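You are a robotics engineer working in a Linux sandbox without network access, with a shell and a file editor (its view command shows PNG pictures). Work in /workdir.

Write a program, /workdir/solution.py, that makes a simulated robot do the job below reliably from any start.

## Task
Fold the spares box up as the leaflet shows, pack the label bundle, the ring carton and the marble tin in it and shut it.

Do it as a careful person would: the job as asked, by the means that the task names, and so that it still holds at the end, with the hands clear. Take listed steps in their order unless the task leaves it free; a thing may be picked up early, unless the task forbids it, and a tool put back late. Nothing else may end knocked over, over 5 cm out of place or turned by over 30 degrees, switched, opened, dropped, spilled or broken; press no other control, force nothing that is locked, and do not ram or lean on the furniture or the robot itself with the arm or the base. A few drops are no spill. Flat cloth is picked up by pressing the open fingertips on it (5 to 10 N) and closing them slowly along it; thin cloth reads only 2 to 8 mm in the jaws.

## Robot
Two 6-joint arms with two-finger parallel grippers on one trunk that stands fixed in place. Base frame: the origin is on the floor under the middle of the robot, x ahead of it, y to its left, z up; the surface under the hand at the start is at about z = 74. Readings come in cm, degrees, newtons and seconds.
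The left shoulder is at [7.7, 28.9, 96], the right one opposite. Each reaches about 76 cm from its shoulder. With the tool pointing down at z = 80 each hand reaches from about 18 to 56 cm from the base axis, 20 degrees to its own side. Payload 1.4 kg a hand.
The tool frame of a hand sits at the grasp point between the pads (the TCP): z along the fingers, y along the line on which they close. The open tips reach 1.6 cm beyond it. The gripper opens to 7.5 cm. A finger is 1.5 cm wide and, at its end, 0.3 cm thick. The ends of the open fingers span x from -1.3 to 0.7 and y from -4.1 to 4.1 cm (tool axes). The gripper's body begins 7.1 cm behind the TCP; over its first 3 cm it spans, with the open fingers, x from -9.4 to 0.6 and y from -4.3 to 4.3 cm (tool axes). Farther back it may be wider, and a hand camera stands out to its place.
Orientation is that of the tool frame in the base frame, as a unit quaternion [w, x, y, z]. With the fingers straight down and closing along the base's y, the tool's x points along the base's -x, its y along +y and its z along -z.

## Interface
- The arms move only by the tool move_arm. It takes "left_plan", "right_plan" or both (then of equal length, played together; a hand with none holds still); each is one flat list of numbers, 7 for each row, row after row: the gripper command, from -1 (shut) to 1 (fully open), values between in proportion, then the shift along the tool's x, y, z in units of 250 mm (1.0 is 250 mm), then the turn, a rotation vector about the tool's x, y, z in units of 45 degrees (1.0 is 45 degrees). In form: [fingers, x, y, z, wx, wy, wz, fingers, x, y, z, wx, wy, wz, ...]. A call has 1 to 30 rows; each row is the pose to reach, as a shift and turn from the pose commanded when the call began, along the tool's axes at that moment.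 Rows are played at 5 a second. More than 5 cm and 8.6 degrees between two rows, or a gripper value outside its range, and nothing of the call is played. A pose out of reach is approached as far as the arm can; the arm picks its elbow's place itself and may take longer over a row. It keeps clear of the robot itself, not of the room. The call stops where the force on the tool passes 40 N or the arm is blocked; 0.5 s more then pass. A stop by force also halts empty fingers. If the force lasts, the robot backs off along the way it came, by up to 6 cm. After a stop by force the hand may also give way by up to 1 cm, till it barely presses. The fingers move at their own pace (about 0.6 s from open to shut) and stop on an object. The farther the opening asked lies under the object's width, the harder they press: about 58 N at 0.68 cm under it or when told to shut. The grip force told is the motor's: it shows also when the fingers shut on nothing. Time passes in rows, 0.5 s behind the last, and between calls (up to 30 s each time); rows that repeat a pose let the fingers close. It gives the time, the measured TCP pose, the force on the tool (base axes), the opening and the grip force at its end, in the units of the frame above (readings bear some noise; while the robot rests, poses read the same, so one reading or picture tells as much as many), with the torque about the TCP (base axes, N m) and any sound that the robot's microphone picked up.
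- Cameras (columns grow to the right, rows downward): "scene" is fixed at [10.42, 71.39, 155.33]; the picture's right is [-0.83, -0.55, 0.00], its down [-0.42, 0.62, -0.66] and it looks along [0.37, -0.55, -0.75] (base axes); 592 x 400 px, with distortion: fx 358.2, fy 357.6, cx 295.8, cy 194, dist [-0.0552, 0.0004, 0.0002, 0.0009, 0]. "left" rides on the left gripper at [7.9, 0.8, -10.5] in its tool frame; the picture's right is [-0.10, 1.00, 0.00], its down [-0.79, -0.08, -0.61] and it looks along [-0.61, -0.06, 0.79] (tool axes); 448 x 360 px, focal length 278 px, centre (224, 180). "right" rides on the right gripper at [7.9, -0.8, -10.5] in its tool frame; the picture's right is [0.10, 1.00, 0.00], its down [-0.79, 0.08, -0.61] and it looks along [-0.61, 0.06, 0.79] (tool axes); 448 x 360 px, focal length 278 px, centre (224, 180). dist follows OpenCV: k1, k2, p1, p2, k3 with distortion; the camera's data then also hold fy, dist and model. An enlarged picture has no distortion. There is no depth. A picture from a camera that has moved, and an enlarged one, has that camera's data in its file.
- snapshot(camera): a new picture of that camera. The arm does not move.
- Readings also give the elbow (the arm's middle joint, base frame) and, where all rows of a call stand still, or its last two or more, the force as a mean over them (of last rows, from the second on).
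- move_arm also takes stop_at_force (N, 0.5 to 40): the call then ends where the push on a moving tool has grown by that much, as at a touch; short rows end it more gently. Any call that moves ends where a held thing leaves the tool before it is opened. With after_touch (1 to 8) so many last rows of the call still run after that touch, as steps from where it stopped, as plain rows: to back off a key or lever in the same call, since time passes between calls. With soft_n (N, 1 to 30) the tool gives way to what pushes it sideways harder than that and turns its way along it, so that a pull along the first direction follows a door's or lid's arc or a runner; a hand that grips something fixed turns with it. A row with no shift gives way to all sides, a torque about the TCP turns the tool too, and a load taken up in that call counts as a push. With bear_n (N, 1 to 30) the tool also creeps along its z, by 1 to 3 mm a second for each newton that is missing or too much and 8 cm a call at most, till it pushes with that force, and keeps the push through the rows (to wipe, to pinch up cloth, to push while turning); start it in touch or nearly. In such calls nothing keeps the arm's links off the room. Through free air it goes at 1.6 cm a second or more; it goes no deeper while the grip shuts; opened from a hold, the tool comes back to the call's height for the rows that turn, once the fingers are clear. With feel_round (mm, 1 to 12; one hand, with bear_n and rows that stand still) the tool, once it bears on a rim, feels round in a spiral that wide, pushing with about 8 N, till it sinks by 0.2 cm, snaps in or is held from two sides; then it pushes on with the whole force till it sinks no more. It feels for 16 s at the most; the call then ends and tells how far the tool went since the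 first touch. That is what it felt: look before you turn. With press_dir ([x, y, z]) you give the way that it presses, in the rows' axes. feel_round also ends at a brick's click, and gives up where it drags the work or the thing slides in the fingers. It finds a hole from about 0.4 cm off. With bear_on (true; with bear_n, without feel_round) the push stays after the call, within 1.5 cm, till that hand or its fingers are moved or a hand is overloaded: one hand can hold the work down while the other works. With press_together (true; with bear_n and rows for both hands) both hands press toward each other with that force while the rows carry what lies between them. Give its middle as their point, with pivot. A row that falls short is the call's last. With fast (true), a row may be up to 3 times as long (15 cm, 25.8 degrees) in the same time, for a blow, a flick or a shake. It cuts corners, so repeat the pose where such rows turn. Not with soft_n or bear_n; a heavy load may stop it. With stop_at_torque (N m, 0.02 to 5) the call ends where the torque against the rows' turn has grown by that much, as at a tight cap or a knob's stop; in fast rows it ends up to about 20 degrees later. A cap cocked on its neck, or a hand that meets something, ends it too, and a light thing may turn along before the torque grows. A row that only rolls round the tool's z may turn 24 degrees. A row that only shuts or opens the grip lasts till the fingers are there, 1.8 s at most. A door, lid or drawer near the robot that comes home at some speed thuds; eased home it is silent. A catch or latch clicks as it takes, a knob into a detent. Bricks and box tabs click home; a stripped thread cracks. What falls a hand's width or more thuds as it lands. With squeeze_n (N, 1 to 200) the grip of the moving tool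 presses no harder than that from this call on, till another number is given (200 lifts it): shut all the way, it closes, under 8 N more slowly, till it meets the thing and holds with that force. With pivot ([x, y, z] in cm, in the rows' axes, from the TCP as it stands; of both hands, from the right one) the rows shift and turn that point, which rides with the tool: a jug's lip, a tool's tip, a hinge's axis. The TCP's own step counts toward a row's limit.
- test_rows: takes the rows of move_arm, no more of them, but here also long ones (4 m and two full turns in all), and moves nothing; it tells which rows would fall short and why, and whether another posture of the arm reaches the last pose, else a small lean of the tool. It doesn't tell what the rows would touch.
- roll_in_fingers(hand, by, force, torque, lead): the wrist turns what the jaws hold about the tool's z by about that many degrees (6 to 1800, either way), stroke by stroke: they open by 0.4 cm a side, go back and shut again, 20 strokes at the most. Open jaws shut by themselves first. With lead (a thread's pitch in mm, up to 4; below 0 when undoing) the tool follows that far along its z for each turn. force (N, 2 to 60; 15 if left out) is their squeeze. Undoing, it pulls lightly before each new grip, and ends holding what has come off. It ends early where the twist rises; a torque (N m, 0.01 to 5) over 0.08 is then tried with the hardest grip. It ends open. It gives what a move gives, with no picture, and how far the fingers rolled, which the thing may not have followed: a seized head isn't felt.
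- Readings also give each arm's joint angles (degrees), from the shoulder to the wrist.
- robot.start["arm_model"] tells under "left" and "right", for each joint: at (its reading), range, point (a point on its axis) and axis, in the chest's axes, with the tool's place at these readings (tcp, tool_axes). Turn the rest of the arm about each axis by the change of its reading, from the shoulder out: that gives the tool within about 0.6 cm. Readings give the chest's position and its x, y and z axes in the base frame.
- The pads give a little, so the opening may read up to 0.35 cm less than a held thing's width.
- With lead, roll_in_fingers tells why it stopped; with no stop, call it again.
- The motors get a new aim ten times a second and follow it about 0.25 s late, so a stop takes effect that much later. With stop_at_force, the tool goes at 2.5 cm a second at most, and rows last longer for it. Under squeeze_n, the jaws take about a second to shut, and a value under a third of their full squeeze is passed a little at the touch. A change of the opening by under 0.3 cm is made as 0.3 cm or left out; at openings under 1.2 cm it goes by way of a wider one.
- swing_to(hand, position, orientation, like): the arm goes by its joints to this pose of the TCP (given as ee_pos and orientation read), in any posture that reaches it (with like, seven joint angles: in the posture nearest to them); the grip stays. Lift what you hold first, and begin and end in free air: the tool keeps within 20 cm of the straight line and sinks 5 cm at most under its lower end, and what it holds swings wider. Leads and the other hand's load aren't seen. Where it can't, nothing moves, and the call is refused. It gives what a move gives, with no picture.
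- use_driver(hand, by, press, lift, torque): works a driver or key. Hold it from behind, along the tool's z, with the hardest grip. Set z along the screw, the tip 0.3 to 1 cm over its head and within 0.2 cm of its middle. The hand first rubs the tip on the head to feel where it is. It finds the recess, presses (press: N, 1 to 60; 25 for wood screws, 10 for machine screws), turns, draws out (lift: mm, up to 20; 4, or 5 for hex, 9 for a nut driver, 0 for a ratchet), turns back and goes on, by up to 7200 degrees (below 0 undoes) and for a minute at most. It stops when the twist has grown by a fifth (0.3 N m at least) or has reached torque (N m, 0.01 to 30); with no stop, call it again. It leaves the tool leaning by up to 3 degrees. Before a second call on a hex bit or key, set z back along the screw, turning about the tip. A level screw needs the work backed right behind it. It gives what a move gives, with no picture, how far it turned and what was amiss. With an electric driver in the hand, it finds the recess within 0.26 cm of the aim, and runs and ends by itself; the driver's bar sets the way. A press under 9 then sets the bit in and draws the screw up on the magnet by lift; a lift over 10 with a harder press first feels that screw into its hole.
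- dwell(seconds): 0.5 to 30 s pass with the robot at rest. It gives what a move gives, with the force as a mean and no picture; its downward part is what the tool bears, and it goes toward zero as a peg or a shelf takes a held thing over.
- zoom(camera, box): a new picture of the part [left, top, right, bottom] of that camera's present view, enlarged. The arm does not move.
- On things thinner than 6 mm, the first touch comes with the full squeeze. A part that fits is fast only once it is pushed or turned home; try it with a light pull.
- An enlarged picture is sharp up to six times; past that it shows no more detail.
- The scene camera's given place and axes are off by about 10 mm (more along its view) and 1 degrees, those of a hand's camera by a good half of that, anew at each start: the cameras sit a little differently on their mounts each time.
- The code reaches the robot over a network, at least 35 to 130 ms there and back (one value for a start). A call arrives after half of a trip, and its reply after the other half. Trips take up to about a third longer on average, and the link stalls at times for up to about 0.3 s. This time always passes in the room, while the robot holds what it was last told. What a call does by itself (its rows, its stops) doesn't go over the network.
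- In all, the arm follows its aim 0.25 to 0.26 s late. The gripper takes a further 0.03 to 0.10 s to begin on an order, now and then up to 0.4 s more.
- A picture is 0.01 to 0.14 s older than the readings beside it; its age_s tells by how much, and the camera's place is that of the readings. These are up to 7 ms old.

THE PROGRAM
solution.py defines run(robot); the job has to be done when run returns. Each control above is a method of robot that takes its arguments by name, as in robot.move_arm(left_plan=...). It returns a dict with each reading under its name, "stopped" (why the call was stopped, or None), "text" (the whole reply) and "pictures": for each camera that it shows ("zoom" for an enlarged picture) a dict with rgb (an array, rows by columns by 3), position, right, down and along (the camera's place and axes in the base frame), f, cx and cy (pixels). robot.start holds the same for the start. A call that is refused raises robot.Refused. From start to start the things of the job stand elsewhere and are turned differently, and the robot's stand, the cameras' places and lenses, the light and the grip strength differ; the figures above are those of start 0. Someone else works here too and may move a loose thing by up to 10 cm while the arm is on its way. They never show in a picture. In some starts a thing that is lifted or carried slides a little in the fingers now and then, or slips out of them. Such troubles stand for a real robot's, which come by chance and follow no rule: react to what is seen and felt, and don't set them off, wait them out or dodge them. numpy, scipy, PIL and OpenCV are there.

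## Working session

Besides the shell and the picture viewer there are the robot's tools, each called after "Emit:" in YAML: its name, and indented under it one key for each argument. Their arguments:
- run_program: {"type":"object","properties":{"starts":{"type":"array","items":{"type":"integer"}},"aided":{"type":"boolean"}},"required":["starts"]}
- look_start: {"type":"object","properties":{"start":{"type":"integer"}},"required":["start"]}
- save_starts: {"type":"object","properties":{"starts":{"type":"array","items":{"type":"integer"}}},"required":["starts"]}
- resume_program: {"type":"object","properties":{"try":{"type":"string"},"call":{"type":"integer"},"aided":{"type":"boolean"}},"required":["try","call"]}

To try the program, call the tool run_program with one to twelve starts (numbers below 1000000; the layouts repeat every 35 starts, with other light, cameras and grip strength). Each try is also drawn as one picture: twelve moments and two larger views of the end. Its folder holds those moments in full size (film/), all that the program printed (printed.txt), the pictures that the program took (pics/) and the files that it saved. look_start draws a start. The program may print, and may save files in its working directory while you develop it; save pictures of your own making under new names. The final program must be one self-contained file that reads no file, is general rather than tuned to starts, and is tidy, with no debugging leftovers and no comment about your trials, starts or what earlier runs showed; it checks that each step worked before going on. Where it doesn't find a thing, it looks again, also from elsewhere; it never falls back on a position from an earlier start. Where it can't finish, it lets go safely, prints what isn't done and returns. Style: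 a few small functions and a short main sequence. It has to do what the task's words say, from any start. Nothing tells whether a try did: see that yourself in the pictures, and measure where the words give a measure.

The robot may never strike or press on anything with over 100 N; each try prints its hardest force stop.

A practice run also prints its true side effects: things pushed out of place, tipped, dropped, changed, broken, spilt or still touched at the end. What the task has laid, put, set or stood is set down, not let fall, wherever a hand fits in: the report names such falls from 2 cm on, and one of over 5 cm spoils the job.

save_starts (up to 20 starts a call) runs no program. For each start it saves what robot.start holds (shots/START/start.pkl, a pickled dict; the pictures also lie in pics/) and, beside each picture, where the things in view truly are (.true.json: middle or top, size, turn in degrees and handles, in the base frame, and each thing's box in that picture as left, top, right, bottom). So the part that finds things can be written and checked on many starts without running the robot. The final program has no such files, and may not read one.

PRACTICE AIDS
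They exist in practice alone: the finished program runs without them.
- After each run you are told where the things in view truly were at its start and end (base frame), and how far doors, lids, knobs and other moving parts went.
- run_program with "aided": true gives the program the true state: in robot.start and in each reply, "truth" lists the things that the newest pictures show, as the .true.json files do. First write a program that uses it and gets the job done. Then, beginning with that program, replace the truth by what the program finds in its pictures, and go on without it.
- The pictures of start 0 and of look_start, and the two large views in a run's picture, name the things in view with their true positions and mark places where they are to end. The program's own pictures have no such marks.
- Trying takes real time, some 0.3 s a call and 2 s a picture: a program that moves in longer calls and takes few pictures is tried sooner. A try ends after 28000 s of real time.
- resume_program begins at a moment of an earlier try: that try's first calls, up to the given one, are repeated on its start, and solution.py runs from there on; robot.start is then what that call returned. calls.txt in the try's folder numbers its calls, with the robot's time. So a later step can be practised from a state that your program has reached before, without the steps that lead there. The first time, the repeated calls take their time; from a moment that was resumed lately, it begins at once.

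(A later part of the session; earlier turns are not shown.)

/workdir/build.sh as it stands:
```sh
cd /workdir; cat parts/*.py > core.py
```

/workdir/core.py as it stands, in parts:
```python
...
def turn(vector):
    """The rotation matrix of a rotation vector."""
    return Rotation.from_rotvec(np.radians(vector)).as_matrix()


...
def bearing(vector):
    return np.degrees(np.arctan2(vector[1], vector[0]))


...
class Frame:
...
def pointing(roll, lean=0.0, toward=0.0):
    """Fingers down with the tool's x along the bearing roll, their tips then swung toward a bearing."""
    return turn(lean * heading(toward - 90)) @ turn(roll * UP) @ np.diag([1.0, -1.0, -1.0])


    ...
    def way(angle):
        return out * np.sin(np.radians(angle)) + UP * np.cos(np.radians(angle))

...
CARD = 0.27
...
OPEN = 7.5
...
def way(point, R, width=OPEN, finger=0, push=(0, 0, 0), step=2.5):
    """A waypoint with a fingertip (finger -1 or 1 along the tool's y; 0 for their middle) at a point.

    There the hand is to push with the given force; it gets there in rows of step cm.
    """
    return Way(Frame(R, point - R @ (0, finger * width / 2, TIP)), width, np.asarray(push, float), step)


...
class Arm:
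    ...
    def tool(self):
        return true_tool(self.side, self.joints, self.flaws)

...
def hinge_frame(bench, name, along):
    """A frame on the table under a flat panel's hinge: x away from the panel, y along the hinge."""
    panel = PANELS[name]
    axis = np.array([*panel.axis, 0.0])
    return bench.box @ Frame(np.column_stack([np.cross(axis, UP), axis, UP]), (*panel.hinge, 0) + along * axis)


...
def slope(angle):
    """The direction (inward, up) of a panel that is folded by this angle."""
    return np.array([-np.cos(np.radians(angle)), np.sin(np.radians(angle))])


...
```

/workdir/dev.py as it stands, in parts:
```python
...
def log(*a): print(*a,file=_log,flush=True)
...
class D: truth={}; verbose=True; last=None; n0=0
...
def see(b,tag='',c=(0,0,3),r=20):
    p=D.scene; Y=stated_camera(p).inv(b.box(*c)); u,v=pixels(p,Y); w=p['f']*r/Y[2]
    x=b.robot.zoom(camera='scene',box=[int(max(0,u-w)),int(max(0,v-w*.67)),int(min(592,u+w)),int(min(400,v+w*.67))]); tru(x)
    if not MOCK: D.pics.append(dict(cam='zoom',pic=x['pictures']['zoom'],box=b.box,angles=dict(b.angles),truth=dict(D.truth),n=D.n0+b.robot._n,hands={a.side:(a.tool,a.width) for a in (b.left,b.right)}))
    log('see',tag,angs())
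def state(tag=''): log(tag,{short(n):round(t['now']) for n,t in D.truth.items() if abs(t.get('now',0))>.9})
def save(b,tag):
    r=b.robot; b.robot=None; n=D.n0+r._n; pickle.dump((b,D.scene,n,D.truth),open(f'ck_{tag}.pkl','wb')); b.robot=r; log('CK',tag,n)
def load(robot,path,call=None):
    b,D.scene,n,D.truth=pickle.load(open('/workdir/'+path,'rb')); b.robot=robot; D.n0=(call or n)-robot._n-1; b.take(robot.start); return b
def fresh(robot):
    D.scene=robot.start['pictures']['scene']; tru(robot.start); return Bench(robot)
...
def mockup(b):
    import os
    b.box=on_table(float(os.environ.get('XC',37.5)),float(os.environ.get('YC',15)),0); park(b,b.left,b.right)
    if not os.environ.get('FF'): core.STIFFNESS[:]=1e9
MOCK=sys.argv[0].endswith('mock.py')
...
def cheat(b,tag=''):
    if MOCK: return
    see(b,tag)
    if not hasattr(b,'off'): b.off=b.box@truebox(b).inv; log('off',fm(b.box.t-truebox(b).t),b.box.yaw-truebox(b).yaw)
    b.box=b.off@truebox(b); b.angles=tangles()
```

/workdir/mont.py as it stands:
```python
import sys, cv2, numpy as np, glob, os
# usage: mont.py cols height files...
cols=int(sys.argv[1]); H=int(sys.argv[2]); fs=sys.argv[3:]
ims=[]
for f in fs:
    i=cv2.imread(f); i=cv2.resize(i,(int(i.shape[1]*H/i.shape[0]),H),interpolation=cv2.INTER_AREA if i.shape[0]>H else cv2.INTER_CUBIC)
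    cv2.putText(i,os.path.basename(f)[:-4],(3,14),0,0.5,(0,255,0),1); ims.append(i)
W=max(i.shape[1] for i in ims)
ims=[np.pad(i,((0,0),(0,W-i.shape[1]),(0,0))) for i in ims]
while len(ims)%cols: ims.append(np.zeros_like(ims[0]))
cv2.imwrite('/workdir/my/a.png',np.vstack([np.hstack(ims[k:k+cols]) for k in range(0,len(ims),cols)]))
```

```bash
cd /workdir; cat > parts/6_lid.py <<'E'
class Curl:
    """One hand at work on a flat panel: the inner fingertip pins the card by the hinge, the outer one folds the panel."""

    def __init__(self, bench, arm, hinge, length, roll):
        self.bench, self.arm, self.hinge, self.length, self.roll = bench, arm, hinge, length, roll

    def at(self, pin, tilt, width, press=20, forward=0, rise=0, step=0.8):
        R = self.hinge.R @ turn((0, tilt, 0)) @ pointing(self.roll)
        return way(self.hinge(pin, 0, CARD + rise), R, width, np.sign(self.roll), self.hinge.R @ (forward, 0, -press), step)

    def move(self, *route, **options):
        self.bench.move(self.arm, *route, **options)

    def pin(self, pin, tilt, rise):
        self.move(self.at(pin, tilt, OPEN, 0, rise=rise, step=2), self.at(pin, tilt, OPEN, 0, rise=1.2, step=1.5), self.at(pin, tilt, OPEN, 4, step=0.6),
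                  *[self.at(pin, tilt, OPEN, press) for press in (10, 16, 20)])

    def pry(self, pin):
        def on_edge(angle):
            span = (pin, 0) - self.length * slope(angle) * (1, -1)
            return self.at(pin, bearing(span), np.linalg.norm(span) - 0.5, 22, 3)

        self.pin(pin, -3.5, 4)
        self.move(*[self.at(pin, -3.5, pin + self.length - 0.5, 20, 3)] * 5, squeeze_n=11)
        for stage in ((0, 4, 8, 13, 19), (26, 34, 42), (50, 58, 66, 66)):
            self.move(*map(on_edge, stage))
        self.move(self.at(pin, 40, OPEN, 12), self.at(pin, 0, OPEN, 12, step=2))

    def close(self, pin, steps):
        for tilt, width in steps:
            self.move(*[self.at(pin, tilt, width)] * 2)

    def fold(self):
        pin = OPEN - self.length - 0.75
        self.pry(pin)
        self.close(pin, ((2, pin + 3.5), (12, pin + 2.5), (25, pin + 1), (38, 0.8 * pin)))
        self.move(self.at(pin, 30, OPEN - 1, 8, step=1.5), self.at(pin, 5, OPEN, 0, rise=1, step=2))
        self.pin(self.length + 0.9, 4, 1.2)
        self.close(self.length + 0.9, ((12, 5.6), (28, 4.6), (30, 3), (24, 1.9), (12, 1.7)))
        self.move(self.at(self.length + 0.9, 30, 3, 12), self.at(self.length + 0.9, 25, OPEN - 1, 5, step=1.2),
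                  self.at(self.length + 0.9, 10, OPEN, 0, rise=1, step=1.5), self.at(self.length, 0, OPEN, 0, rise=7, step=2))
E
sh build.sh
cat > solution.py <<'E'
import sys; sys.path.insert(0,'/workdir')
from dev import *
@guard
def run(robot):
    if MOCK: b=fresh(robot); mockup(b); D.verbose=False
    else: b=load(robot,'runs/065_start17/ck_front.pkl',177); D.now=D.truth
    for name,along,roll in ((('wing',1),-22,90),(('wing',-1),22,-90),('flap',-4,-90)):
        c=Curl(b,b.left,hinge_frame(b,name,along),4.45,roll); log(name,bearing(c.at(2,0,5).tool.R[:,0]))
        b.move(b.left,c.at(2.3,0,OPEN,0,rise=9,step=2.5)); see(b,c=(0,20,0)); c.fold(); cheat(b)
    state(); save(b,'wings')
E
FF=1 python3 mock.py 17;  python3 mock.py 17; cat tmp/log.txt
```

```text
start 17 calls 61
start 17 calls 61
1 park l -6.5,24.0,17.0 e0.0,0.0,0.0 F0,0,-0 w7.5 r -6.5,-49.0,17.0 e0.0,-0.0,0.0 F1,1,-0 w7.5 [37.7,15.2 -9] 
('wing', 1) -90.00000000000001
see  
('wing', -1) -89.99999999999999
see  
flap -180.0
see  
 {}
CK wings 61
```

```bash
cd /workdir && cat solution.py && wc -l parts/*.py dev.py && cat parts/6_lid.py && cat last.sh
```

```text
import sys; sys.path.insert(0,'/workdir')
from dev import *
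@guard
def run(robot):
    if MOCK: b=fresh(robot); mockup(b); D.verbose=False
    else: b=load(robot,'runs/065_start17/ck_front.pkl',177); D.now=D.truth
    for name,along,roll in ((('wing',1),-22,90),(('wing',-1),22,-90),('flap',-4,-90)):
        c=Curl(b,b.left,hinge_frame(b,name,along),4.45,roll); log(name,bearing(c.at(2,0,5).tool.R[:,0]))
        b.move(b.left,c.at(2.3,0,OPEN,0,rise=9,step=2.5)); see(b,c=(0,20,0)); c.fold(); cheat(b)
    state(); save(b,'wings')
  133 parts/1_geo.py
  236 parts/2_vis.py
  136 parts/3_ctl.py
  138 parts/4_cal.py
  234 parts/5_fold.py
   41 parts/6_lid.py
   96 dev.py
 1014 total
class Curl:
    """One hand at work on a flat panel: the inner fingertip pins the card by the hinge, the outer one folds the panel."""

    def __init__(self, bench, arm, hinge, length, roll):
        self.bench, self.arm, self.hinge, self.length, self.roll = bench, arm, hinge, length, roll

    def at(self, pin, tilt, width, press=20, forward=0, rise=0, step=0.8):
        R = self.hinge.R @ turn((0, tilt, 0)) @ pointing(self.roll)
        return way(self.hinge(pin, 0, CARD + rise), R, width, np.sign(self.roll), self.hinge.R @ (forward, 0, -press), step)

    def move(self, *route, **options):
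        self.bench.move(self.arm, *route, **options)

    def pin(self, pin, tilt, rise):
        self.move(self.at(pin, tilt, OPEN, 0, rise=rise, step=2), self.at(pin, tilt, OPEN, 0, rise=1.2, step=1.5), self.at(pin, tilt, OPEN, 4, step=0.6),
                  *[self.at(pin, tilt, OPEN, press) for press in (10, 16, 20)])

    def pry(self, pin):
        def on_edge(angle):
            span = (pin, 0) - self.length * slope(angle) * (1, -1)
            return self.at(pin, bearing(span), np.linalg.norm(span) - 0.5, 22, 3)

        self.pin(pin, -3.5, 4)
        self.move(*[self.at(pin, -3.5, pin + self.length - 0.5, 20, 3)] * 5, squeeze_n=11)
        for stage in ((0, 4, 8, 13, 19), (26, 34, 42), (50, 58, 66, 66)):
            self.move(*map(on_edge, stage))
        self.move(self.at(pin, 40, OPEN, 12), self.at(pin, 0, OPEN, 12, step=2))

    def close(self, pin, steps):
        for tilt, width in steps:
            self.move(*[self.at(pin, tilt, width)] * 2)

    def fold(self):
        pin = OPEN - self.length - 0.75
        self.pry(pin)
        self.close(pin, ((2, pin + 3.5), (12, pin + 2.5), (25, pin + 1), (38, 0.8 * pin)))
        self.move(self.at(pin, 30, OPEN - 1, 8, step=1.5), self.at(pin, 5, OPEN, 0, rise=1, step=2))
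        self.pin(self.length + 0.9, 4, 1.2)
        self.close(self.length + 0.9, ((12, 5.6), (28, 4.6), (30, 3), (24, 1.9), (12, 1.7)))
        self.move(self.at(self.length + 0.9, 30, 3, 12), self.at(self.length + 0.9, 25, OPEN - 1, 5, step=1.2),
                  self.at(self.length + 0.9, 10, OPEN, 0, rise=1, step=1.5), self.at(self.length, 0, OPEN, 0, rise=7, step=2))
d=$(ls -d /workdir/runs/* | tail -1); cat $d/log.txt
if [ -n "$1" ]; then python3 /workdir/mont.py $1 $2 $(ls $d/pics/*.png | grep -v '/000_' | tail -n ${3:-12}); fi
```

```bash
cd /workdir && cat parts/1_geo.py parts/3_ctl.py
```

```text
"""Fold the spares box as its leaflet shows, pack the three things in it and shut it.

Lengths are in cm, angles in degrees, forces in N. The box frame has its origin under the middle
of the box's floor, x across the box and y toward the lid.
"""
from collections import namedtuple

import cv2
import numpy as np
from scipy.optimize import least_squares
from scipy.spatial.transform import Rotation

TABLE = 74.0
UP = np.array([0.0, 0.0, 1.0])


class Stuck(Exception):
    """A step of the job could not be done."""


# ---------------------------------------------------------------- frames

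def turn(vector):
    """The rotation matrix of a rotation vector."""
    return Rotation.from_rotvec(np.radians(vector)).as_matrix()


def turned(matrix):
    """The rotation vector of a rotation matrix."""
    return np.degrees(Rotation.from_matrix(matrix).as_rotvec())


def heading(angle):
    return np.array([np.cos(np.radians(angle)), np.sin(np.radians(angle)), 0.0])


def bearing(vector):
    return np.degrees(np.arctan2(vector[1], vector[0]))


def wrap(angle):
    return (angle + 180) % 360 - 180


class Frame:
    """A rigid motion; call it to map points."""

    def __init__(self, R=np.eye(3), t=(0, 0, 0)):
        self.R, self.t = np.asarray(R, float), np.asarray(t, float)

    def __call__(self, *point):
        return np.asarray(point[0] if len(point) == 1 else point, float) @ self.R.T + self.t

    def __matmul__(self, other):
        return Frame(self.R @ other.R, self(other.t))

    @property
    def inv(self):
        return Frame(self.R.T, -self.R.T @ self.t)

    @property
    def yaw(self):
        return bearing(self.R[:, 0])

    def toward(self, other, share):
        return Frame(self.R @ turn(share * turned(self.R.T @ other.R)), self.t + share * (other.t - self.t))


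def on_table(x, y, yaw):
    return Frame(turn(yaw * UP), (x, y, TABLE))


def pointing(roll, lean=0.0, toward=0.0):
    """Fingers down with the tool's x along the bearing roll, their tips then swung toward a bearing."""
    return turn(lean * heading(toward - 90)) @ turn(roll * UP) @ np.diag([1.0, -1.0, -1.0])


# ---------------------------------------------------------------- the arms' geometry

SHOULDER = {"left": np.array([6.0, 30.0, 96.0]), "right": np.array([6.0, -30.0, 96.0])}
UPPER_ARM, FOREARM, WRIST, CRANK = 26.4, 25.22, 7.39, 13.76
HAND = np.array([4.43, 0.0, 16.63])
LOWEST = np.array([-140, -88, 22, -88, -88, -118])
HIGHEST = np.array([140, 118, 175, 88, 88, 118])
HAND_CORNERS = np.array([(x, s * y, z) for s in (-1, 1) for x, y, z in (
    (0.6, 4, 1.6), (0.6, 6.2, -4), (-9.2, 6.2, -4), (-9.2, 6.2, -7), (0.6, 6.2, -7), (9.5, 2, -10.5))])
CHEST = (16.6, 88)


def joints_for(side, tool):
    """The joint angles that give a tool frame; a place out of reach gives a straight arm."""
    wrist = tool(-HAND) - SHOULDER[side]
    swing = bearing(wrist)
    out, along = heading(swing), tool.R[:, 2]
    pitch = np.arctan2(along @ out, along[2]) % (2 * np.pi)
    r, z = wrist @ out - 2.0 - WRIST * np.sin(pitch), wrist[2] - WRIST * np.cos(pitch)
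    elbow = np.arccos(np.clip((r * r + z * z - UPPER_ARM ** 2 - FOREARM ** 2) / (2 * UPPER_ARM * FOREARM), -1, 1))
    lift = np.arctan2(r, z) - np.arctan2(FOREARM * np.sin(elbow), UPPER_ARM + FOREARM * np.cos(elbow))
    normal = out * np.cos(pitch) - UP * np.sin(pitch)
    roll = np.arctan2(np.cross(normal, tool.R[:, 0]) @ along, normal @ tool.R[:, 0])
    tilt = np.arcsin(np.clip(along @ heading(swing + 90), -1, 1))
    return np.degrees([0, lift, elbow, pitch - lift - elbow, tilt, roll]) + [swing, 0, CRANK, -CRANK, 0, 0]


def chain(side, joints):
    """The tool frame at these joint angles, each joint's axis and a point on it."""
    out, across = heading(joints[0]), heading(joints[0] + 90)
    pitch, (tilt, roll) = sum(joints[1:4]), np.radians(joints[4:])

    def way(angle):
        return out * np.sin(np.radians(angle)) + UP * np.cos(np.radians(angle))

    links = [SHOULDER[side], 2.0 * out, UPPER_ARM * way(joints[1]), FOREARM * way(joints[1] + joints[2] - CRANK),
             WRIST * way(pitch), np.zeros(3)]
    points, normal = np.cumsum(links, axis=0), way(pitch + 90)
    z = way(pitch) * np.cos(tilt) + across * np.sin(tilt)
    x = normal * np.cos(roll) + np.cross(z, normal) * np.sin(roll)
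    R = np.column_stack([x, np.cross(z, x), z])
    return Frame(R, points[-1] + R @ HAND), np.array([UP, across, across, across, -normal, z]), points


def leeway(side, tool):
    """How far the joints stay from their limits at this tool frame."""
    joints = joints_for(side, tool)
    return min(np.min(joints - LOWEST), np.min(HIGHEST - joints))


def clear_of_chest(tool):
    """The tool frame, moved forward as far as the robot needs to keep the hand off its chest."""
    corners = tool(HAND_CORNERS)
    return Frame(t=(np.max(CHEST[0] - corners[corners[:, 2] < CHEST[1], 0], initial=0), 0, 0)) @ tool


# ---------------------------------------------------------------- moving the arms

OPEN = 7.5
TIP = 1.6
STIFFNESS = np.array([80.0, 80.0, 80.0, 12.0, 10.0, 10.0])
FLAW_SPREAD = np.array([2, 2, 2, 3.5, 3, 3] + [0.7] * 3 + [0.6] * 3 + [1.2, 1.2, 0.5, 0.4])
Way = namedtuple("Way", "tool width push step")


def way(point, R, width=OPEN, finger=0, push=(0, 0, 0), step=2.5):
    """A waypoint with a fingertip (finger -1 or 1 along the tool's y; 0 for their middle) at a point.

    There the hand is to push with the given force; it gets there in rows of step cm.
    """
    return Way(Frame(R, point - R @ (0, finger * width / 2, TIP)), width, np.asarray(push, float), step)


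def pose_in(reply, side):
    w, x, y, z = reply[side + "_orientation"]
    return Frame(Rotation.from_quat([x, y, z, w]).as_matrix(), reply[side + "_ee_pos"])


def outreach(joints):
    return (UPPER_ARM * np.sin(np.radians(joints[1])) + FOREARM * np.sin(np.radians(joints[1] + joints[2] - CRANK))) / 40


def bent(joints, flaws):
    """How far the true joint angles lie from their readings."""
    return flaws[:6] + np.eye(6)[1] * (0.9 + flaws[15]) * outreach(joints)


def true_tool(side, joints, flaws):
    return Frame(t=flaws[12:15]) @ chain(side, joints + bent(joints, flaws))[0]


class Arm:
    """One arm: its readings, its commanded pose and the flaws that set the true hand apart from the readings.

    The flaws are six joint offsets, the camera's shift and turn on its mount, the arm's shift and its sag.
    """

    def __init__(self, side, start):
        self.side, self.flaws, self.slack = side, np.zeros(len(FLAW_SPREAD)), np.zeros(6)
        self.mount = pose_in(start, side).inv @ stated_camera(start["pictures"][side])
        self.read(start)
        self.restart()

    def read(self, reply):
        self.joints = joints_for(self.side, pose_in(reply, self.side))
        self.width, self.force = reply[self.side + "_gripper_width"], np.array(reply[self.side + "_force"])

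    def restart(self):
        """Take the present pose as the commanded one."""
        self.command = chain(self.side, self.joints)[0]
        self.goal = Way(self.tool, self.width, np.zeros(3), 1.0)

    @property
    def tool(self):
        return true_tool(self.side, self.joints, self.flaws)

    @property
    def camera(self):
        return self.tool @ nudged(self.mount, self.flaws[6:12])

    def tip(self, finger=0):
        return self.tool(0, finger * self.width / 2, TIP)

    def counts(self, route):
        """The number of rows for each leg of a route."""
        legs = [(start.tool.inv @ goal.tool, goal.step) for start, goal in zip([self.goal, *route], route)]
        return [int(max(np.linalg.norm(leg.t), np.linalg.norm(turned(leg.R)) / 2.7) / step) + 1 for leg, step in legs]

    def rows(self, route, counts):
        """Commanded poses that lead along the route, with the joints' friction and give allowed for."""
        rows, reached = [(self.command, self.goal.width)], self.joints
        for goal, count in zip(route, counts):
            start, self.goal = self.goal, goal
            for share in np.arange(1, count + 1) / count:
                joints = joints_for(self.side, Frame(t=-self.flaws[12:15]) @ start.tool.toward(goal.tool, share))
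                joints -= bent(joints, self.flaws)
                self.slack, reached = np.clip(self.slack + (joints - reached) / 0.2, -1, 1), joints
                tool, axes, points = chain(self.side, joints)
                torques = np.cross(axes, tool(0, 0, TIP) - points) @ (start.push + share * (goal.push - start.push)) / 100
                friction = np.array([0.25, 0.3 + 1.1 * outreach(joints), 0.75, 0.8, 0.8, 0.9])
                aim = joints + self.slack * friction + np.degrees(torques / STIFFNESS)
                aim, last = clear_of_chest(chain(self.side, np.clip(aim, LOWEST + 1, HIGHEST - 1))[0]), rows[-1][0]
                parts = int(max(np.linalg.norm(aim.t - last.t) / 4.9, np.linalg.norm(turned(last.R.T @ aim.R)) / 8.5)) + 1
                rows += [(last.toward(aim, k / parts), start.width + share * (goal.width - start.width))
                         for k in range(1, parts + 1)]
        return rows[1:]

    def plan(self, rows):
        numbers = []
        for pose, width in rows:
            step = self.command.inv @ pose
            numbers += [np.clip(2 * width / OPEN - 1, -1, 1), *step.t / 25, *turned(step.R) / 45]
        self.command = rows[-1][0]
        return [float(number) for number in numbers]


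class Bench:
    """The robot, with what is known of the box: its place and its hinge angles."""

    def __init__(self, robot):
        self.robot, self.box, self.angles = robot, None, {}
        self.left, self.right = Arm("left", robot.start), Arm("right", robot.start)

    def take(self, reply):
        for arm in (self.left, self.right):
            arm.read(reply)
        return reply

    def move(self, arm, *route, **options):
        self.move_both({arm: route}, **options)

    def move_both(self, routes, in_step=False, **options):
        counts = {arm: arm.counts(route) for arm, route in routes.items()}
        rows = {arm: arm.rows(route, np.max(list(counts.values()), 0) if in_step else counts[arm])
                for arm, route in routes.items()}
        count = max(map(len, rows.values()))
        for first in range(0, count, 30):
            plans = {arm.side + "_plan": arm.plan((own + own[-1:] * count)[first:min(first + 30, count)])
                     for arm, own in rows.items()}
            reply = self.take(self.robot.move_arm(**plans, **options))
            if reply["stopped"] or "short by" in reply["text"]:
                for arm in routes:
                    arm.restart()
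                raise Stuck(reply["stopped"] or "a pose was out of reach")

    def wait(self, seconds):
        return self.take(self.robot.dwell(seconds=seconds))

    def picture(self, camera):
        return self.robot.snapshot(camera=camera)["pictures"][camera]
```

```bash
cd /workdir && cat parts/5_fold.py
```

```text
# ---------------------------------------------------------------- folding

def hinge_frame(bench, name, along):
    """A frame on the table under a flat panel's hinge: x away from the panel, y along the hinge."""
    panel = PANELS[name]
    axis = np.array([*panel.axis, 0.0])
    return bench.box @ Frame(np.column_stack([np.cross(axis, UP), axis, UP]), (*panel.hinge, 0) + along * axis)


def aside(bench, arm, goal):
    """A waypoint like goal, but on the arm's own side of the box, out of the other hand's way."""
    x, y, z = goal.tool.t
    y = max(y, bench.box.t[1] + 14) if arm.side == "left" else min(y, bench.box.t[1] - 17)
    return Way(Frame(goal.tool.R, (np.clip(x, 30, 44), y, max(z, TABLE + 11))), goal.width, np.zeros(3), 3)


def come_in(bench, arm, *route, **options):
    bench.move(arm, aside(bench, arm, route[0]), *route, **options)


def let_go(bench, *arms, height=7.5):
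    """Ease the hands' push, take them straight up to a height over the table, and then aside."""
    routes = {}
    for arm in arms:
        here, goal = arm.tool, arm.goal
        above = Way(Frame(t=max(0, TABLE + height - arm.tip()[2]) * UP) @ here, goal.width, np.zeros(3), 1.5)
        routes[arm] = [*[Way(here, goal.width, goal.push * share, 1) for share in (0.6, 0.3, 0)], above, aside(bench, arm, above)]
    bench.move_both(routes, in_step=True)


def hold_down(bench, arm, spot, roll, force, width=5.0, lean=0, toward=None, brace=(0, 0)):
    """Press the card to the table at a spot (box frame) with the fingertips, and stay so."""
    point, roll = bench.box(*spot, CARD), bench.box.yaw + roll
    R = reaching(arm, point, roll, roll + 180 if toward is None else bench.box.yaw + toward, lean)
    come_in(bench, arm, way(point + 9 * UP, R, width), way(point + 2 * UP, R, width), way(point, R, width, push=-3 * UP, step=0.7),
            *[way(point, R, width, push=bench.box.R @ (*brace, -force) * share) for share in (0.5, 0.75, 1, 1)])


class Lever:
    """The rear finger of an open hand at work on a panel, placed by its distance from the hinge and its height."""

    def __init__(self, bench, arm, hinge, length, roll, effort, grip):
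        self.bench, self.arm, self.hinge, self.length, self.effort, self.grip = bench, arm, hinge, length, effort, grip
        self.R, self.finger = hinge.R @ pointing(roll, 8), -np.sign(roll)

    def at(self, u, z, forward=0, up=0, step=1.0, width=OPEN):
        return way(self.hinge(u, 0, z), self.R, width, self.finger, self.hinge.R @ (forward, 0, up), step)

    def tip(self):
        return self.hinge.inv(self.arm.tip(self.finger))[::2]

    def move(self, *route):
        self.bench.move(self.arm, *route)

    def pry(self):
        """Lift the flat panel by the friction of the pad on its edge; gives the height to which it held."""
        at, length, grip, lift, angle = self.at, self.length, self.grip, 0.6 * self.effort, 0
        self.move(at(-1.1 - length, 1.3), *[at(-1.1 - length, 0, 0, -3, 0.5)] * 2)
        floor, press = (self.tip()[1], -3) if self.tip()[1] > -0.5 else (-0.8, 0)
        self.move(at(0.2 - length, floor, 6, press, 0.5), *[at(0.2 - length, floor, max(grip, 10), press)] * 2)
        u, z = self.tip()
        shift = u + length

        def on_edge(angle):
            c, s, up = np.cos(np.radians(angle)), np.sin(np.radians(angle)), np.interp(angle, (0, 2, 12), (-1.5, 1, lift))
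            return at(shift - length * c, z + length * s, grip * c + up * s, up * c - 0.7 * grip * s)

        for stage in np.split(42 * np.linspace(0, 1, 24) ** 1.3, (13, 19)):
            self.move(*map(on_edge, stage))
            u, rise = self.tip() - (0, z)
            if np.hypot(u - shift, rise) < length - 1.1:
                self.move(at(u - 1, 4.5))
                break
            angle = np.degrees(np.arcsin(np.clip(rise / length, 0, 0.9)))
            shift, lift = u + length * np.cos(np.radians(angle)), lift + np.clip(0.15 * (stage[-1] - angle), -1, 1)
        self.hinge = self.hinge @ Frame(t=(np.clip(shift - 0.3, -1.5, 1.5), 0, 0))
        self.move(at(-1.2 - length, 0.6 * self.tip()[1]))
        return length * np.sin(np.radians(angle))

    def behind(self, angle, force, step=0.8):
        """The waypoint at which the finger, from behind the panel, holds it at this angle."""
        c, s, late = np.cos(np.radians(angle)), np.sin(np.radians(angle)), np.clip((angle - 45) / 40, 0, 1)
        edge = np.array([-self.length * c, max(self.length * s - 1.3, 0.1)])
        face = (self.length - 1.1) * np.array([-c, s]) + (-0.15 * s, CARD / 2 - 0.15 * c)
        along = np.interp(angle, (25, 60), (5, 0))
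        return self.at(*(edge + late * (face - edge)), force * s + along * c, force * c - along * s / 2, step,
                       OPEN + late * (3 - OPEN))

    def angle(self):
        u, z = self.tip()
        return np.degrees(np.arctan2(z - CARD / 2, -u))

    def loosen(self):
        """Pry the flat panel up till its edge stays off the table."""
        come_in(self.bench, self.arm, self.at(2 - self.length, 8, step=2.5, width=3), self.at(1 - self.length, 3.5, step=2, width=5))
        for attempt in range(3):
            if self.pry() > 2.2:
                break
        return self

    def fold(self, end, seconds):
        """Fold the loosened panel to the angle end, hold it there, and let it spring back."""
        force, done = self.effort, min(88, end - 15)
        angles = [angle for angle in (6, 9, 12, 15, 19, 24, 30, 37, 45, 52, 60, 67, 74, 81) if angle < done]
        self.move(self.at(-0.9 - self.length, 0.1), *[self.behind(angle, force * min(1, angle / 60)) for angle in (*angles, done, done)])
        for goal in (*np.linspace(done, end, 3)[1:], end):
            force += np.clip(0.2 * (done - self.angle()), -2, 2)
            self.move(*[self.behind(angle, force) for angle in (*np.linspace(done, goal, 4)[1:], goal)])
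            done = goal
        self.bench.wait(seconds)
        self.move(*[self.behind(end * (0.55 + 0.45 * share), 0.5 * force * share, 1.2) for share in np.linspace(1, 0, 6)])


def fold_side(bench, s, end, seconds):
    if s < 0:
        hold_down(bench, bench.left, (6, 0), 260, 18, 0, 28, 255, (-5, 0))
        Lever(bench, bench.right, hinge_frame(bench, ("side", s), -4.5), 5.3, -90, 5.3, 10.5).loosen().fold(end, seconds)
    else:
        hold_down(bench, bench.right, (-4.5, 1), 275, 18, 0, 30, 50, (3, 0))
        Lever(bench, bench.left, hinge_frame(bench, ("side", s), -3), 5.3, 90, 5.3, 10.5).loosen().fold(end, seconds)
    let_go(bench, bench.left, bench.right)


def ear_ways(s, e, angle):
    """The directions (box frame) along an ear at this angle, and in which it swings on."""
    c, n = np.cos(np.radians(angle)), np.sin(np.radians(angle))
    return np.array([-s * n, e * c, 0]), np.array([-s * c, -e * n, 0])


def fold_back_ear(bench, s, end):
    """Sweep a back ear round with the outer fingertip, pushing low so that its side stays upright."""
    def at(angle, rise=0.0, gap=0.0, step=0.8):
        along, ahead = ear_ways(s, 1, angle)
        lean, z, width = (np.interp(angle, (0, 50, 120), values) for values in ((3, 6, 20), (1.3, 1.4, 1.8), (5.5, 3.5, 3)))
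        R = pointing(268, lean, bearing(ahead))
        point = (s * 10.15, 7.57, z + rise) + 4.3 * along - (CARD / 2 + gap) * ahead - R @ (0.6, -0.25 * s * (angle > 90), 0)
        return way(bench.box(point), bench.box.R @ R, width, -s, 1.5 * bench.box.R @ ahead * (gap == 0), step)

    swing_ear(bench, bench.left, at, end)


FINGER = np.array([(x, y, -h) for h, back, thick in ((0, -0.7, 0.25), (1.5, -2.3, 0.5)) for x in (0.6, back) for y in (0, thick)])


def fold_front_ear(bench, s, end):
    """Sweep a front ear round with the inner finger and pinch it toward its side, which the back ear props up."""
    R = reaching(bench.right, bench.box(s * 9, -4, 4), bench.box.yaw + 270, bench.box.yaw + (65 if s > 0 else 90), 10, 15)
    offsets = FINGER * (1, s, 1) @ R.T @ bench.box.R

    def at(angle, rise=0.0, gap=0.0, step=0.8):
        along, ahead = ear_ways(s, -1, angle)
        reach = np.interp(angle, (0, 90, 140), (5.0, 4.2, 4.2))
        point = (s * 10.15, -7.57, 3.5 + 0.7 * rise) + reach * along - (np.max(offsets @ ahead) + CARD / 2 + gap) * ahead
        width = np.clip(10.15 - s * point[0] + np.interp(angle, (80, 125), (2.2, CARD / 2)), 2.0, OPEN)
        return way(bench.box(point), R, width, s, 2 * bench.box.R @ ahead * (gap == 0 and angle < 110), step)

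    swing_ear(bench, bench.right, at, end)


def swing_ear(bench, arm, at, end):
    """Take an ear well past square, as it springs back, along the waypoints that at gives for its angles."""
    come_in(bench, arm, at(0, 6.5, 2, 2.5), at(0, gap=2, step=1.5), *map(at, range(0, 46, 15)))
    bench.move(arm, *map(at, (60, 75, 90, 90)))
    bench.move(arm, *map(at, np.linspace(102, end, 5)), at(end), at(end))
    bench.wait(1)
    bench.move(arm, *[at(angle, gap=0.1, step=1.2) for angle in np.linspace(end, 70, 5)], at(70, 6.5, 0.3, 1.5))


def slope(angle):
    """The direction (inward, up) of a panel that is folded by this angle."""
    return np.array([-np.cos(np.radians(angle)), np.sin(np.radians(angle))])


class Front:
    """The right hand at work on the front wall and its rolled rim; places are (inward, up) from the wall's hinge."""

    def __init__(self, bench, arm):
        self.bench, self.arm, self.hinge = bench, arm, hinge_frame(bench, "front", 2)

    def at(self, place, lean, width, finger=0, push=(0, 0), step=0.8):
        R = self.hinge.R @ turn((0, -lean, 0)) @ pointing(90, 12, -90)
        return way(self.hinge(place[0], 0, place[1]), R, width, finger, self.hinge.R @ (push[0], 0, push[1]), step)

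    def move(self, *route, **options):
        self.bench.move(self.arm, *route, **options)

    @staticmethod
    def on_inner(front, top, inner, length):
        return (0, CARD / 2) + 5.33 * slope(front) + 0.69 * slope(front + top) + length * slope(front + top + inner)

    def raise_wall(self):
        """Push the loosened wall up with the back of a finger."""
        def behind(angle, force):
            return self.at(8.3 * slope(angle), np.interp(angle, (40, 80), (40, 25)), 1.5, 1, force * slope(min(angle + 120, 200)))

        self.move(self.at((-13, 3), 40, 1.5, 1, step=2), self.at((-12, 1.8), 40, 1.5, 1), self.at((-9, 2), 40, 1.5, 1),
                  *[behind(angle, 3) for angle in (*range(17, 95, 7), 94)])
        self.move(*[behind(angle, 0) for angle in (85, 72, 60, 50)], self.at((-9, 9), 25, 1.5, 1, step=2))

    def crease_inner(self):
        """Pinch the inner wall and twist it while pressing down, so that its own crease gives and not the one below."""
        def holding(front, top, inner, share=0.0, width=0, length=2.7, step=0.8):
            return self.at(self.on_inner(front, top, inner, length), 90 - front - top - inner, width, 0, share * np.array([-3, -13]), step)

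        come_in(self.bench, self.arm, self.at((-6, 13), 8, 6, step=2), self.at((-5.1, 6.8), 8, 6))
        self.move(*[self.at((-5.1, 6.8), 8, 0)] * 5, squeeze_n=35)
        self.move(holding(25, 38, 15, 0.4), holding(5, 42, 30, 0.9), holding(0, 43, 35, 1))
        for inner in (55, 70, 85):
            self.move(*[holding(0, 43, angle, 1) for angle in (inner - 10, inner, inner)])
        self.move(holding(0, 35, 55, 0.7), holding(30, 28, 42))
        self.move(*[holding(30, 28, 42, 0, 4)] * 3, holding(30, 28, 42, 0, 4, 7.5, 1.5))

    def roll(self):
        """Stand the wall up with the outer finger, and take the inner wall down over the ears with the inner one."""
        def standing(front, lean, width, force):
            return self.at((0, CARD / 2) + 4.3 * slope(front) - 0.15 * slope(front + 90), lean, width, -1, force * slope(front + 90))

        def rolling(total, force, forward=0):
            inner = max(total - 180, 8)
            tip = self.on_inner(88, total - 88 - inner, inner, 4.0) - 0.15 * slope(total + 90)
            height = np.interp(total, (180, 215, 245, 270), (3.8, 2.5, 1.8, 1.5))
            span = tip - (-0.4, height)
            return self.at(tip, bearing(span), np.linalg.norm(span), 1, force * slope(np.interp(total, (230, 270), (270, 300))) + (forward, 0))

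        come_in(self.bench, self.arm, self.at((-8, 9), 30, OPEN, -1, step=2), self.at((-6.5, 3), 35, OPEN, -1, step=1.5), standing(20, 35, OPEN, 0))
        self.move(*[standing(front, lean, OPEN, 0.04 * front) for front, lean in ((35, 35), (50, 38), (65, 44), (78, 52), (85, 52))])
        self.move(*[standing(85, 52, width, 3.4) for width in (6.8, 6.1, 6.1)])
        for stage in (((150, 0, 3), (160, 1.5, 2), (170, 3, 1)), ((180, 5, 0), (184, 6, 0)), ((175, 2, 1.5), (168, 1.5, 1.5)),
                      ((180, 5, 0), (190, 8, 0), (197, 8, 0)), ((205, 8, 0), (215, 8, 0)), ((225, 7, 0), (235, 6, 0)), ((247, 5, 0), (260, 3, 0))):
            self.move(*[rolling(*step) for step in (*stage, stage[-1])])


def hold_floor(bench):
    hold_down(bench, bench.left, (-2.5, 1.5), 230, 18, 0, 25, 285, (0, -3))
```

Emit:
resume_program:
  try: "runs/065_start17"
  call: 177
  aided: true

```text
start 17: the program ran to its end; ended at 401 s after 1 calls; force stops 0; side effects: none; picture: runs/066_start17/film.png
truly, at the start (base frame, cm): spares box middle [37.7, 15.2, 74.1], turned -9.0 degrees; label bundle middle [38.2, -11.5, 74.9], turned -142.0 degrees; spares box inside top [37.8, 15.3, 74.3], turned -9.0 degrees; ring carton middle [27.7, -28.0, 75.0], turned -120.0 degrees; marble tin middle [27.5, -10.7, 75.0], turned -42.0 degrees; spares box back wall middle [39.4, 25.6, 74.1], turned to 0.0 degrees (shut 90.0, open 0.0); spares box left side middle [25.1, 17.2, 74.1], turned to 0.0 degrees (shut 90.0, open 0.0); spares box front wall middle [36.1, 4.7, 74.1], turned to -0.0 degrees (shut 90.0, open 0.0); spares box left back ear middle [26.7, 27.5, 74.1], turned to 0.0 degrees (shut 90.0, open 0.0); spares box wall top middle [35.6, 1.8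, 74.1], turned to -0.0 degrees (shut 90.0, open 0.0); spares box right side middle [50.4, 13.2, 74.1], turned to 0.0 degrees (shut 90.0, open 0.0); spares box left front ear middle [23.4, 6.8, 74.1], turned to -0.0 degrees (shut 90.0, open 0.0); spares box inner wall middle [35.1, -1.1, 74.1], turned to 0.0 degrees (shut 90.0, open 0.0); spares box right back ear middle [52.0, 23.6, 74.1], turned to 0.0 degrees (shut 90.0, open 0.0); spares box right front ear middle [48.7, 2.8, 74.1], turned to -0.0 degrees (shut 90.0, open 0.0); spares box lid middle [40.9, 35.6, 74.1], turned to 0.0 degrees (shut 90.0, open 0.0)
truly, at the end (base frame, cm): spares box middle [38.5, 14.4, 74.2], turned 2.0 degrees; label bundle middle [38.2, -11.5, 74.9], turned -142.0 degrees; spares box inside top [38.5, 14.6, 74.3], turned 2.0 degrees; ring carton middle [27.7, -28.0, 75.0], turned -120.0 degrees; marble tin middle [27.5, -10.7, 75.0], turned -42.0 degrees; spares box lid middle [37.9, 35.0, 74.2], turned to -0.1 degrees (shut 90.0, open 0.0); spares box right lid wing middle [49.6, 35.7, 74.2], turned to 0.0 degrees (shut 90.0, open 0.0); spares box lid flap middle [37.6, 44.6, 74.2], turned to 0.0 degrees (shut 90.0, open 0.0); spares box back wall middle [38.2, 25.0, 74.2], turned to 0.0 degrees (shut 90.0, open 0.0); spares box right back ear middle [45.5, 22.4, 76.8], turned to 84.5 degrees (shut 90.0, open 0.0); spares box left lid wing middle [26.1, 35.0, 74.2], turned to 0.0 degrees (shut 90.0, open 0.0); spindle gear middle [38.9, -38.5, 77.5], turned -90.0 degrees; spares box left back ear middle [31.0, 22.1, 76.8], turned to 82.1 degrees (shut 90.0, open 0.0); filling nozzle middle [40.9, 53.0, 76.5], turned -90.0 degrees; filling nozzle middle [33.4, 53.0, 76.5],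 turned -90.0 degrees; filling nozzle middle [48.4, 53.0, 76.5], turned -90.0 degrees
truly, parts that move: spares box back wall turns from 90 (shut) to 0 (open) degrees: 0 at the start, 0 to 0.1 on the way, 0 at the end; spares box left side turns from 90 (shut) to 0 (open) degrees: 0 at the start, 0 to 89.2 on the way, 89.2 at the end; spares box front wall turns from 90 (shut) to 0 (open) degrees: -0 at the start, -0 to 89.7 on the way, 89.7 at the end; spares box left back ear turns from 90 (shut) to 0 (open) degrees: 0 at the start, 0 to 82.1 on the way, 82.1 at the end; spares box wall top turns from 90 (shut) to 0 (open) degrees: -0 at the start, -0 to 90.1 on the way, 90.1 at the end; spares box right side turns from 90 (shut) to 0 (open) degrees: 0 at the start, 0 to 89.2 on the way, 89.2 at the end; spares box left front ear turns from 90 (shut) to 0 (open) degrees: -0 at the start, -0 to -0 on the way, -0 at the end; spares box inner wall turns from 90 (shut) to 0 (open) degrees: 0 at the start, 0 to 100.9 on the way, 89.1 at the end
```

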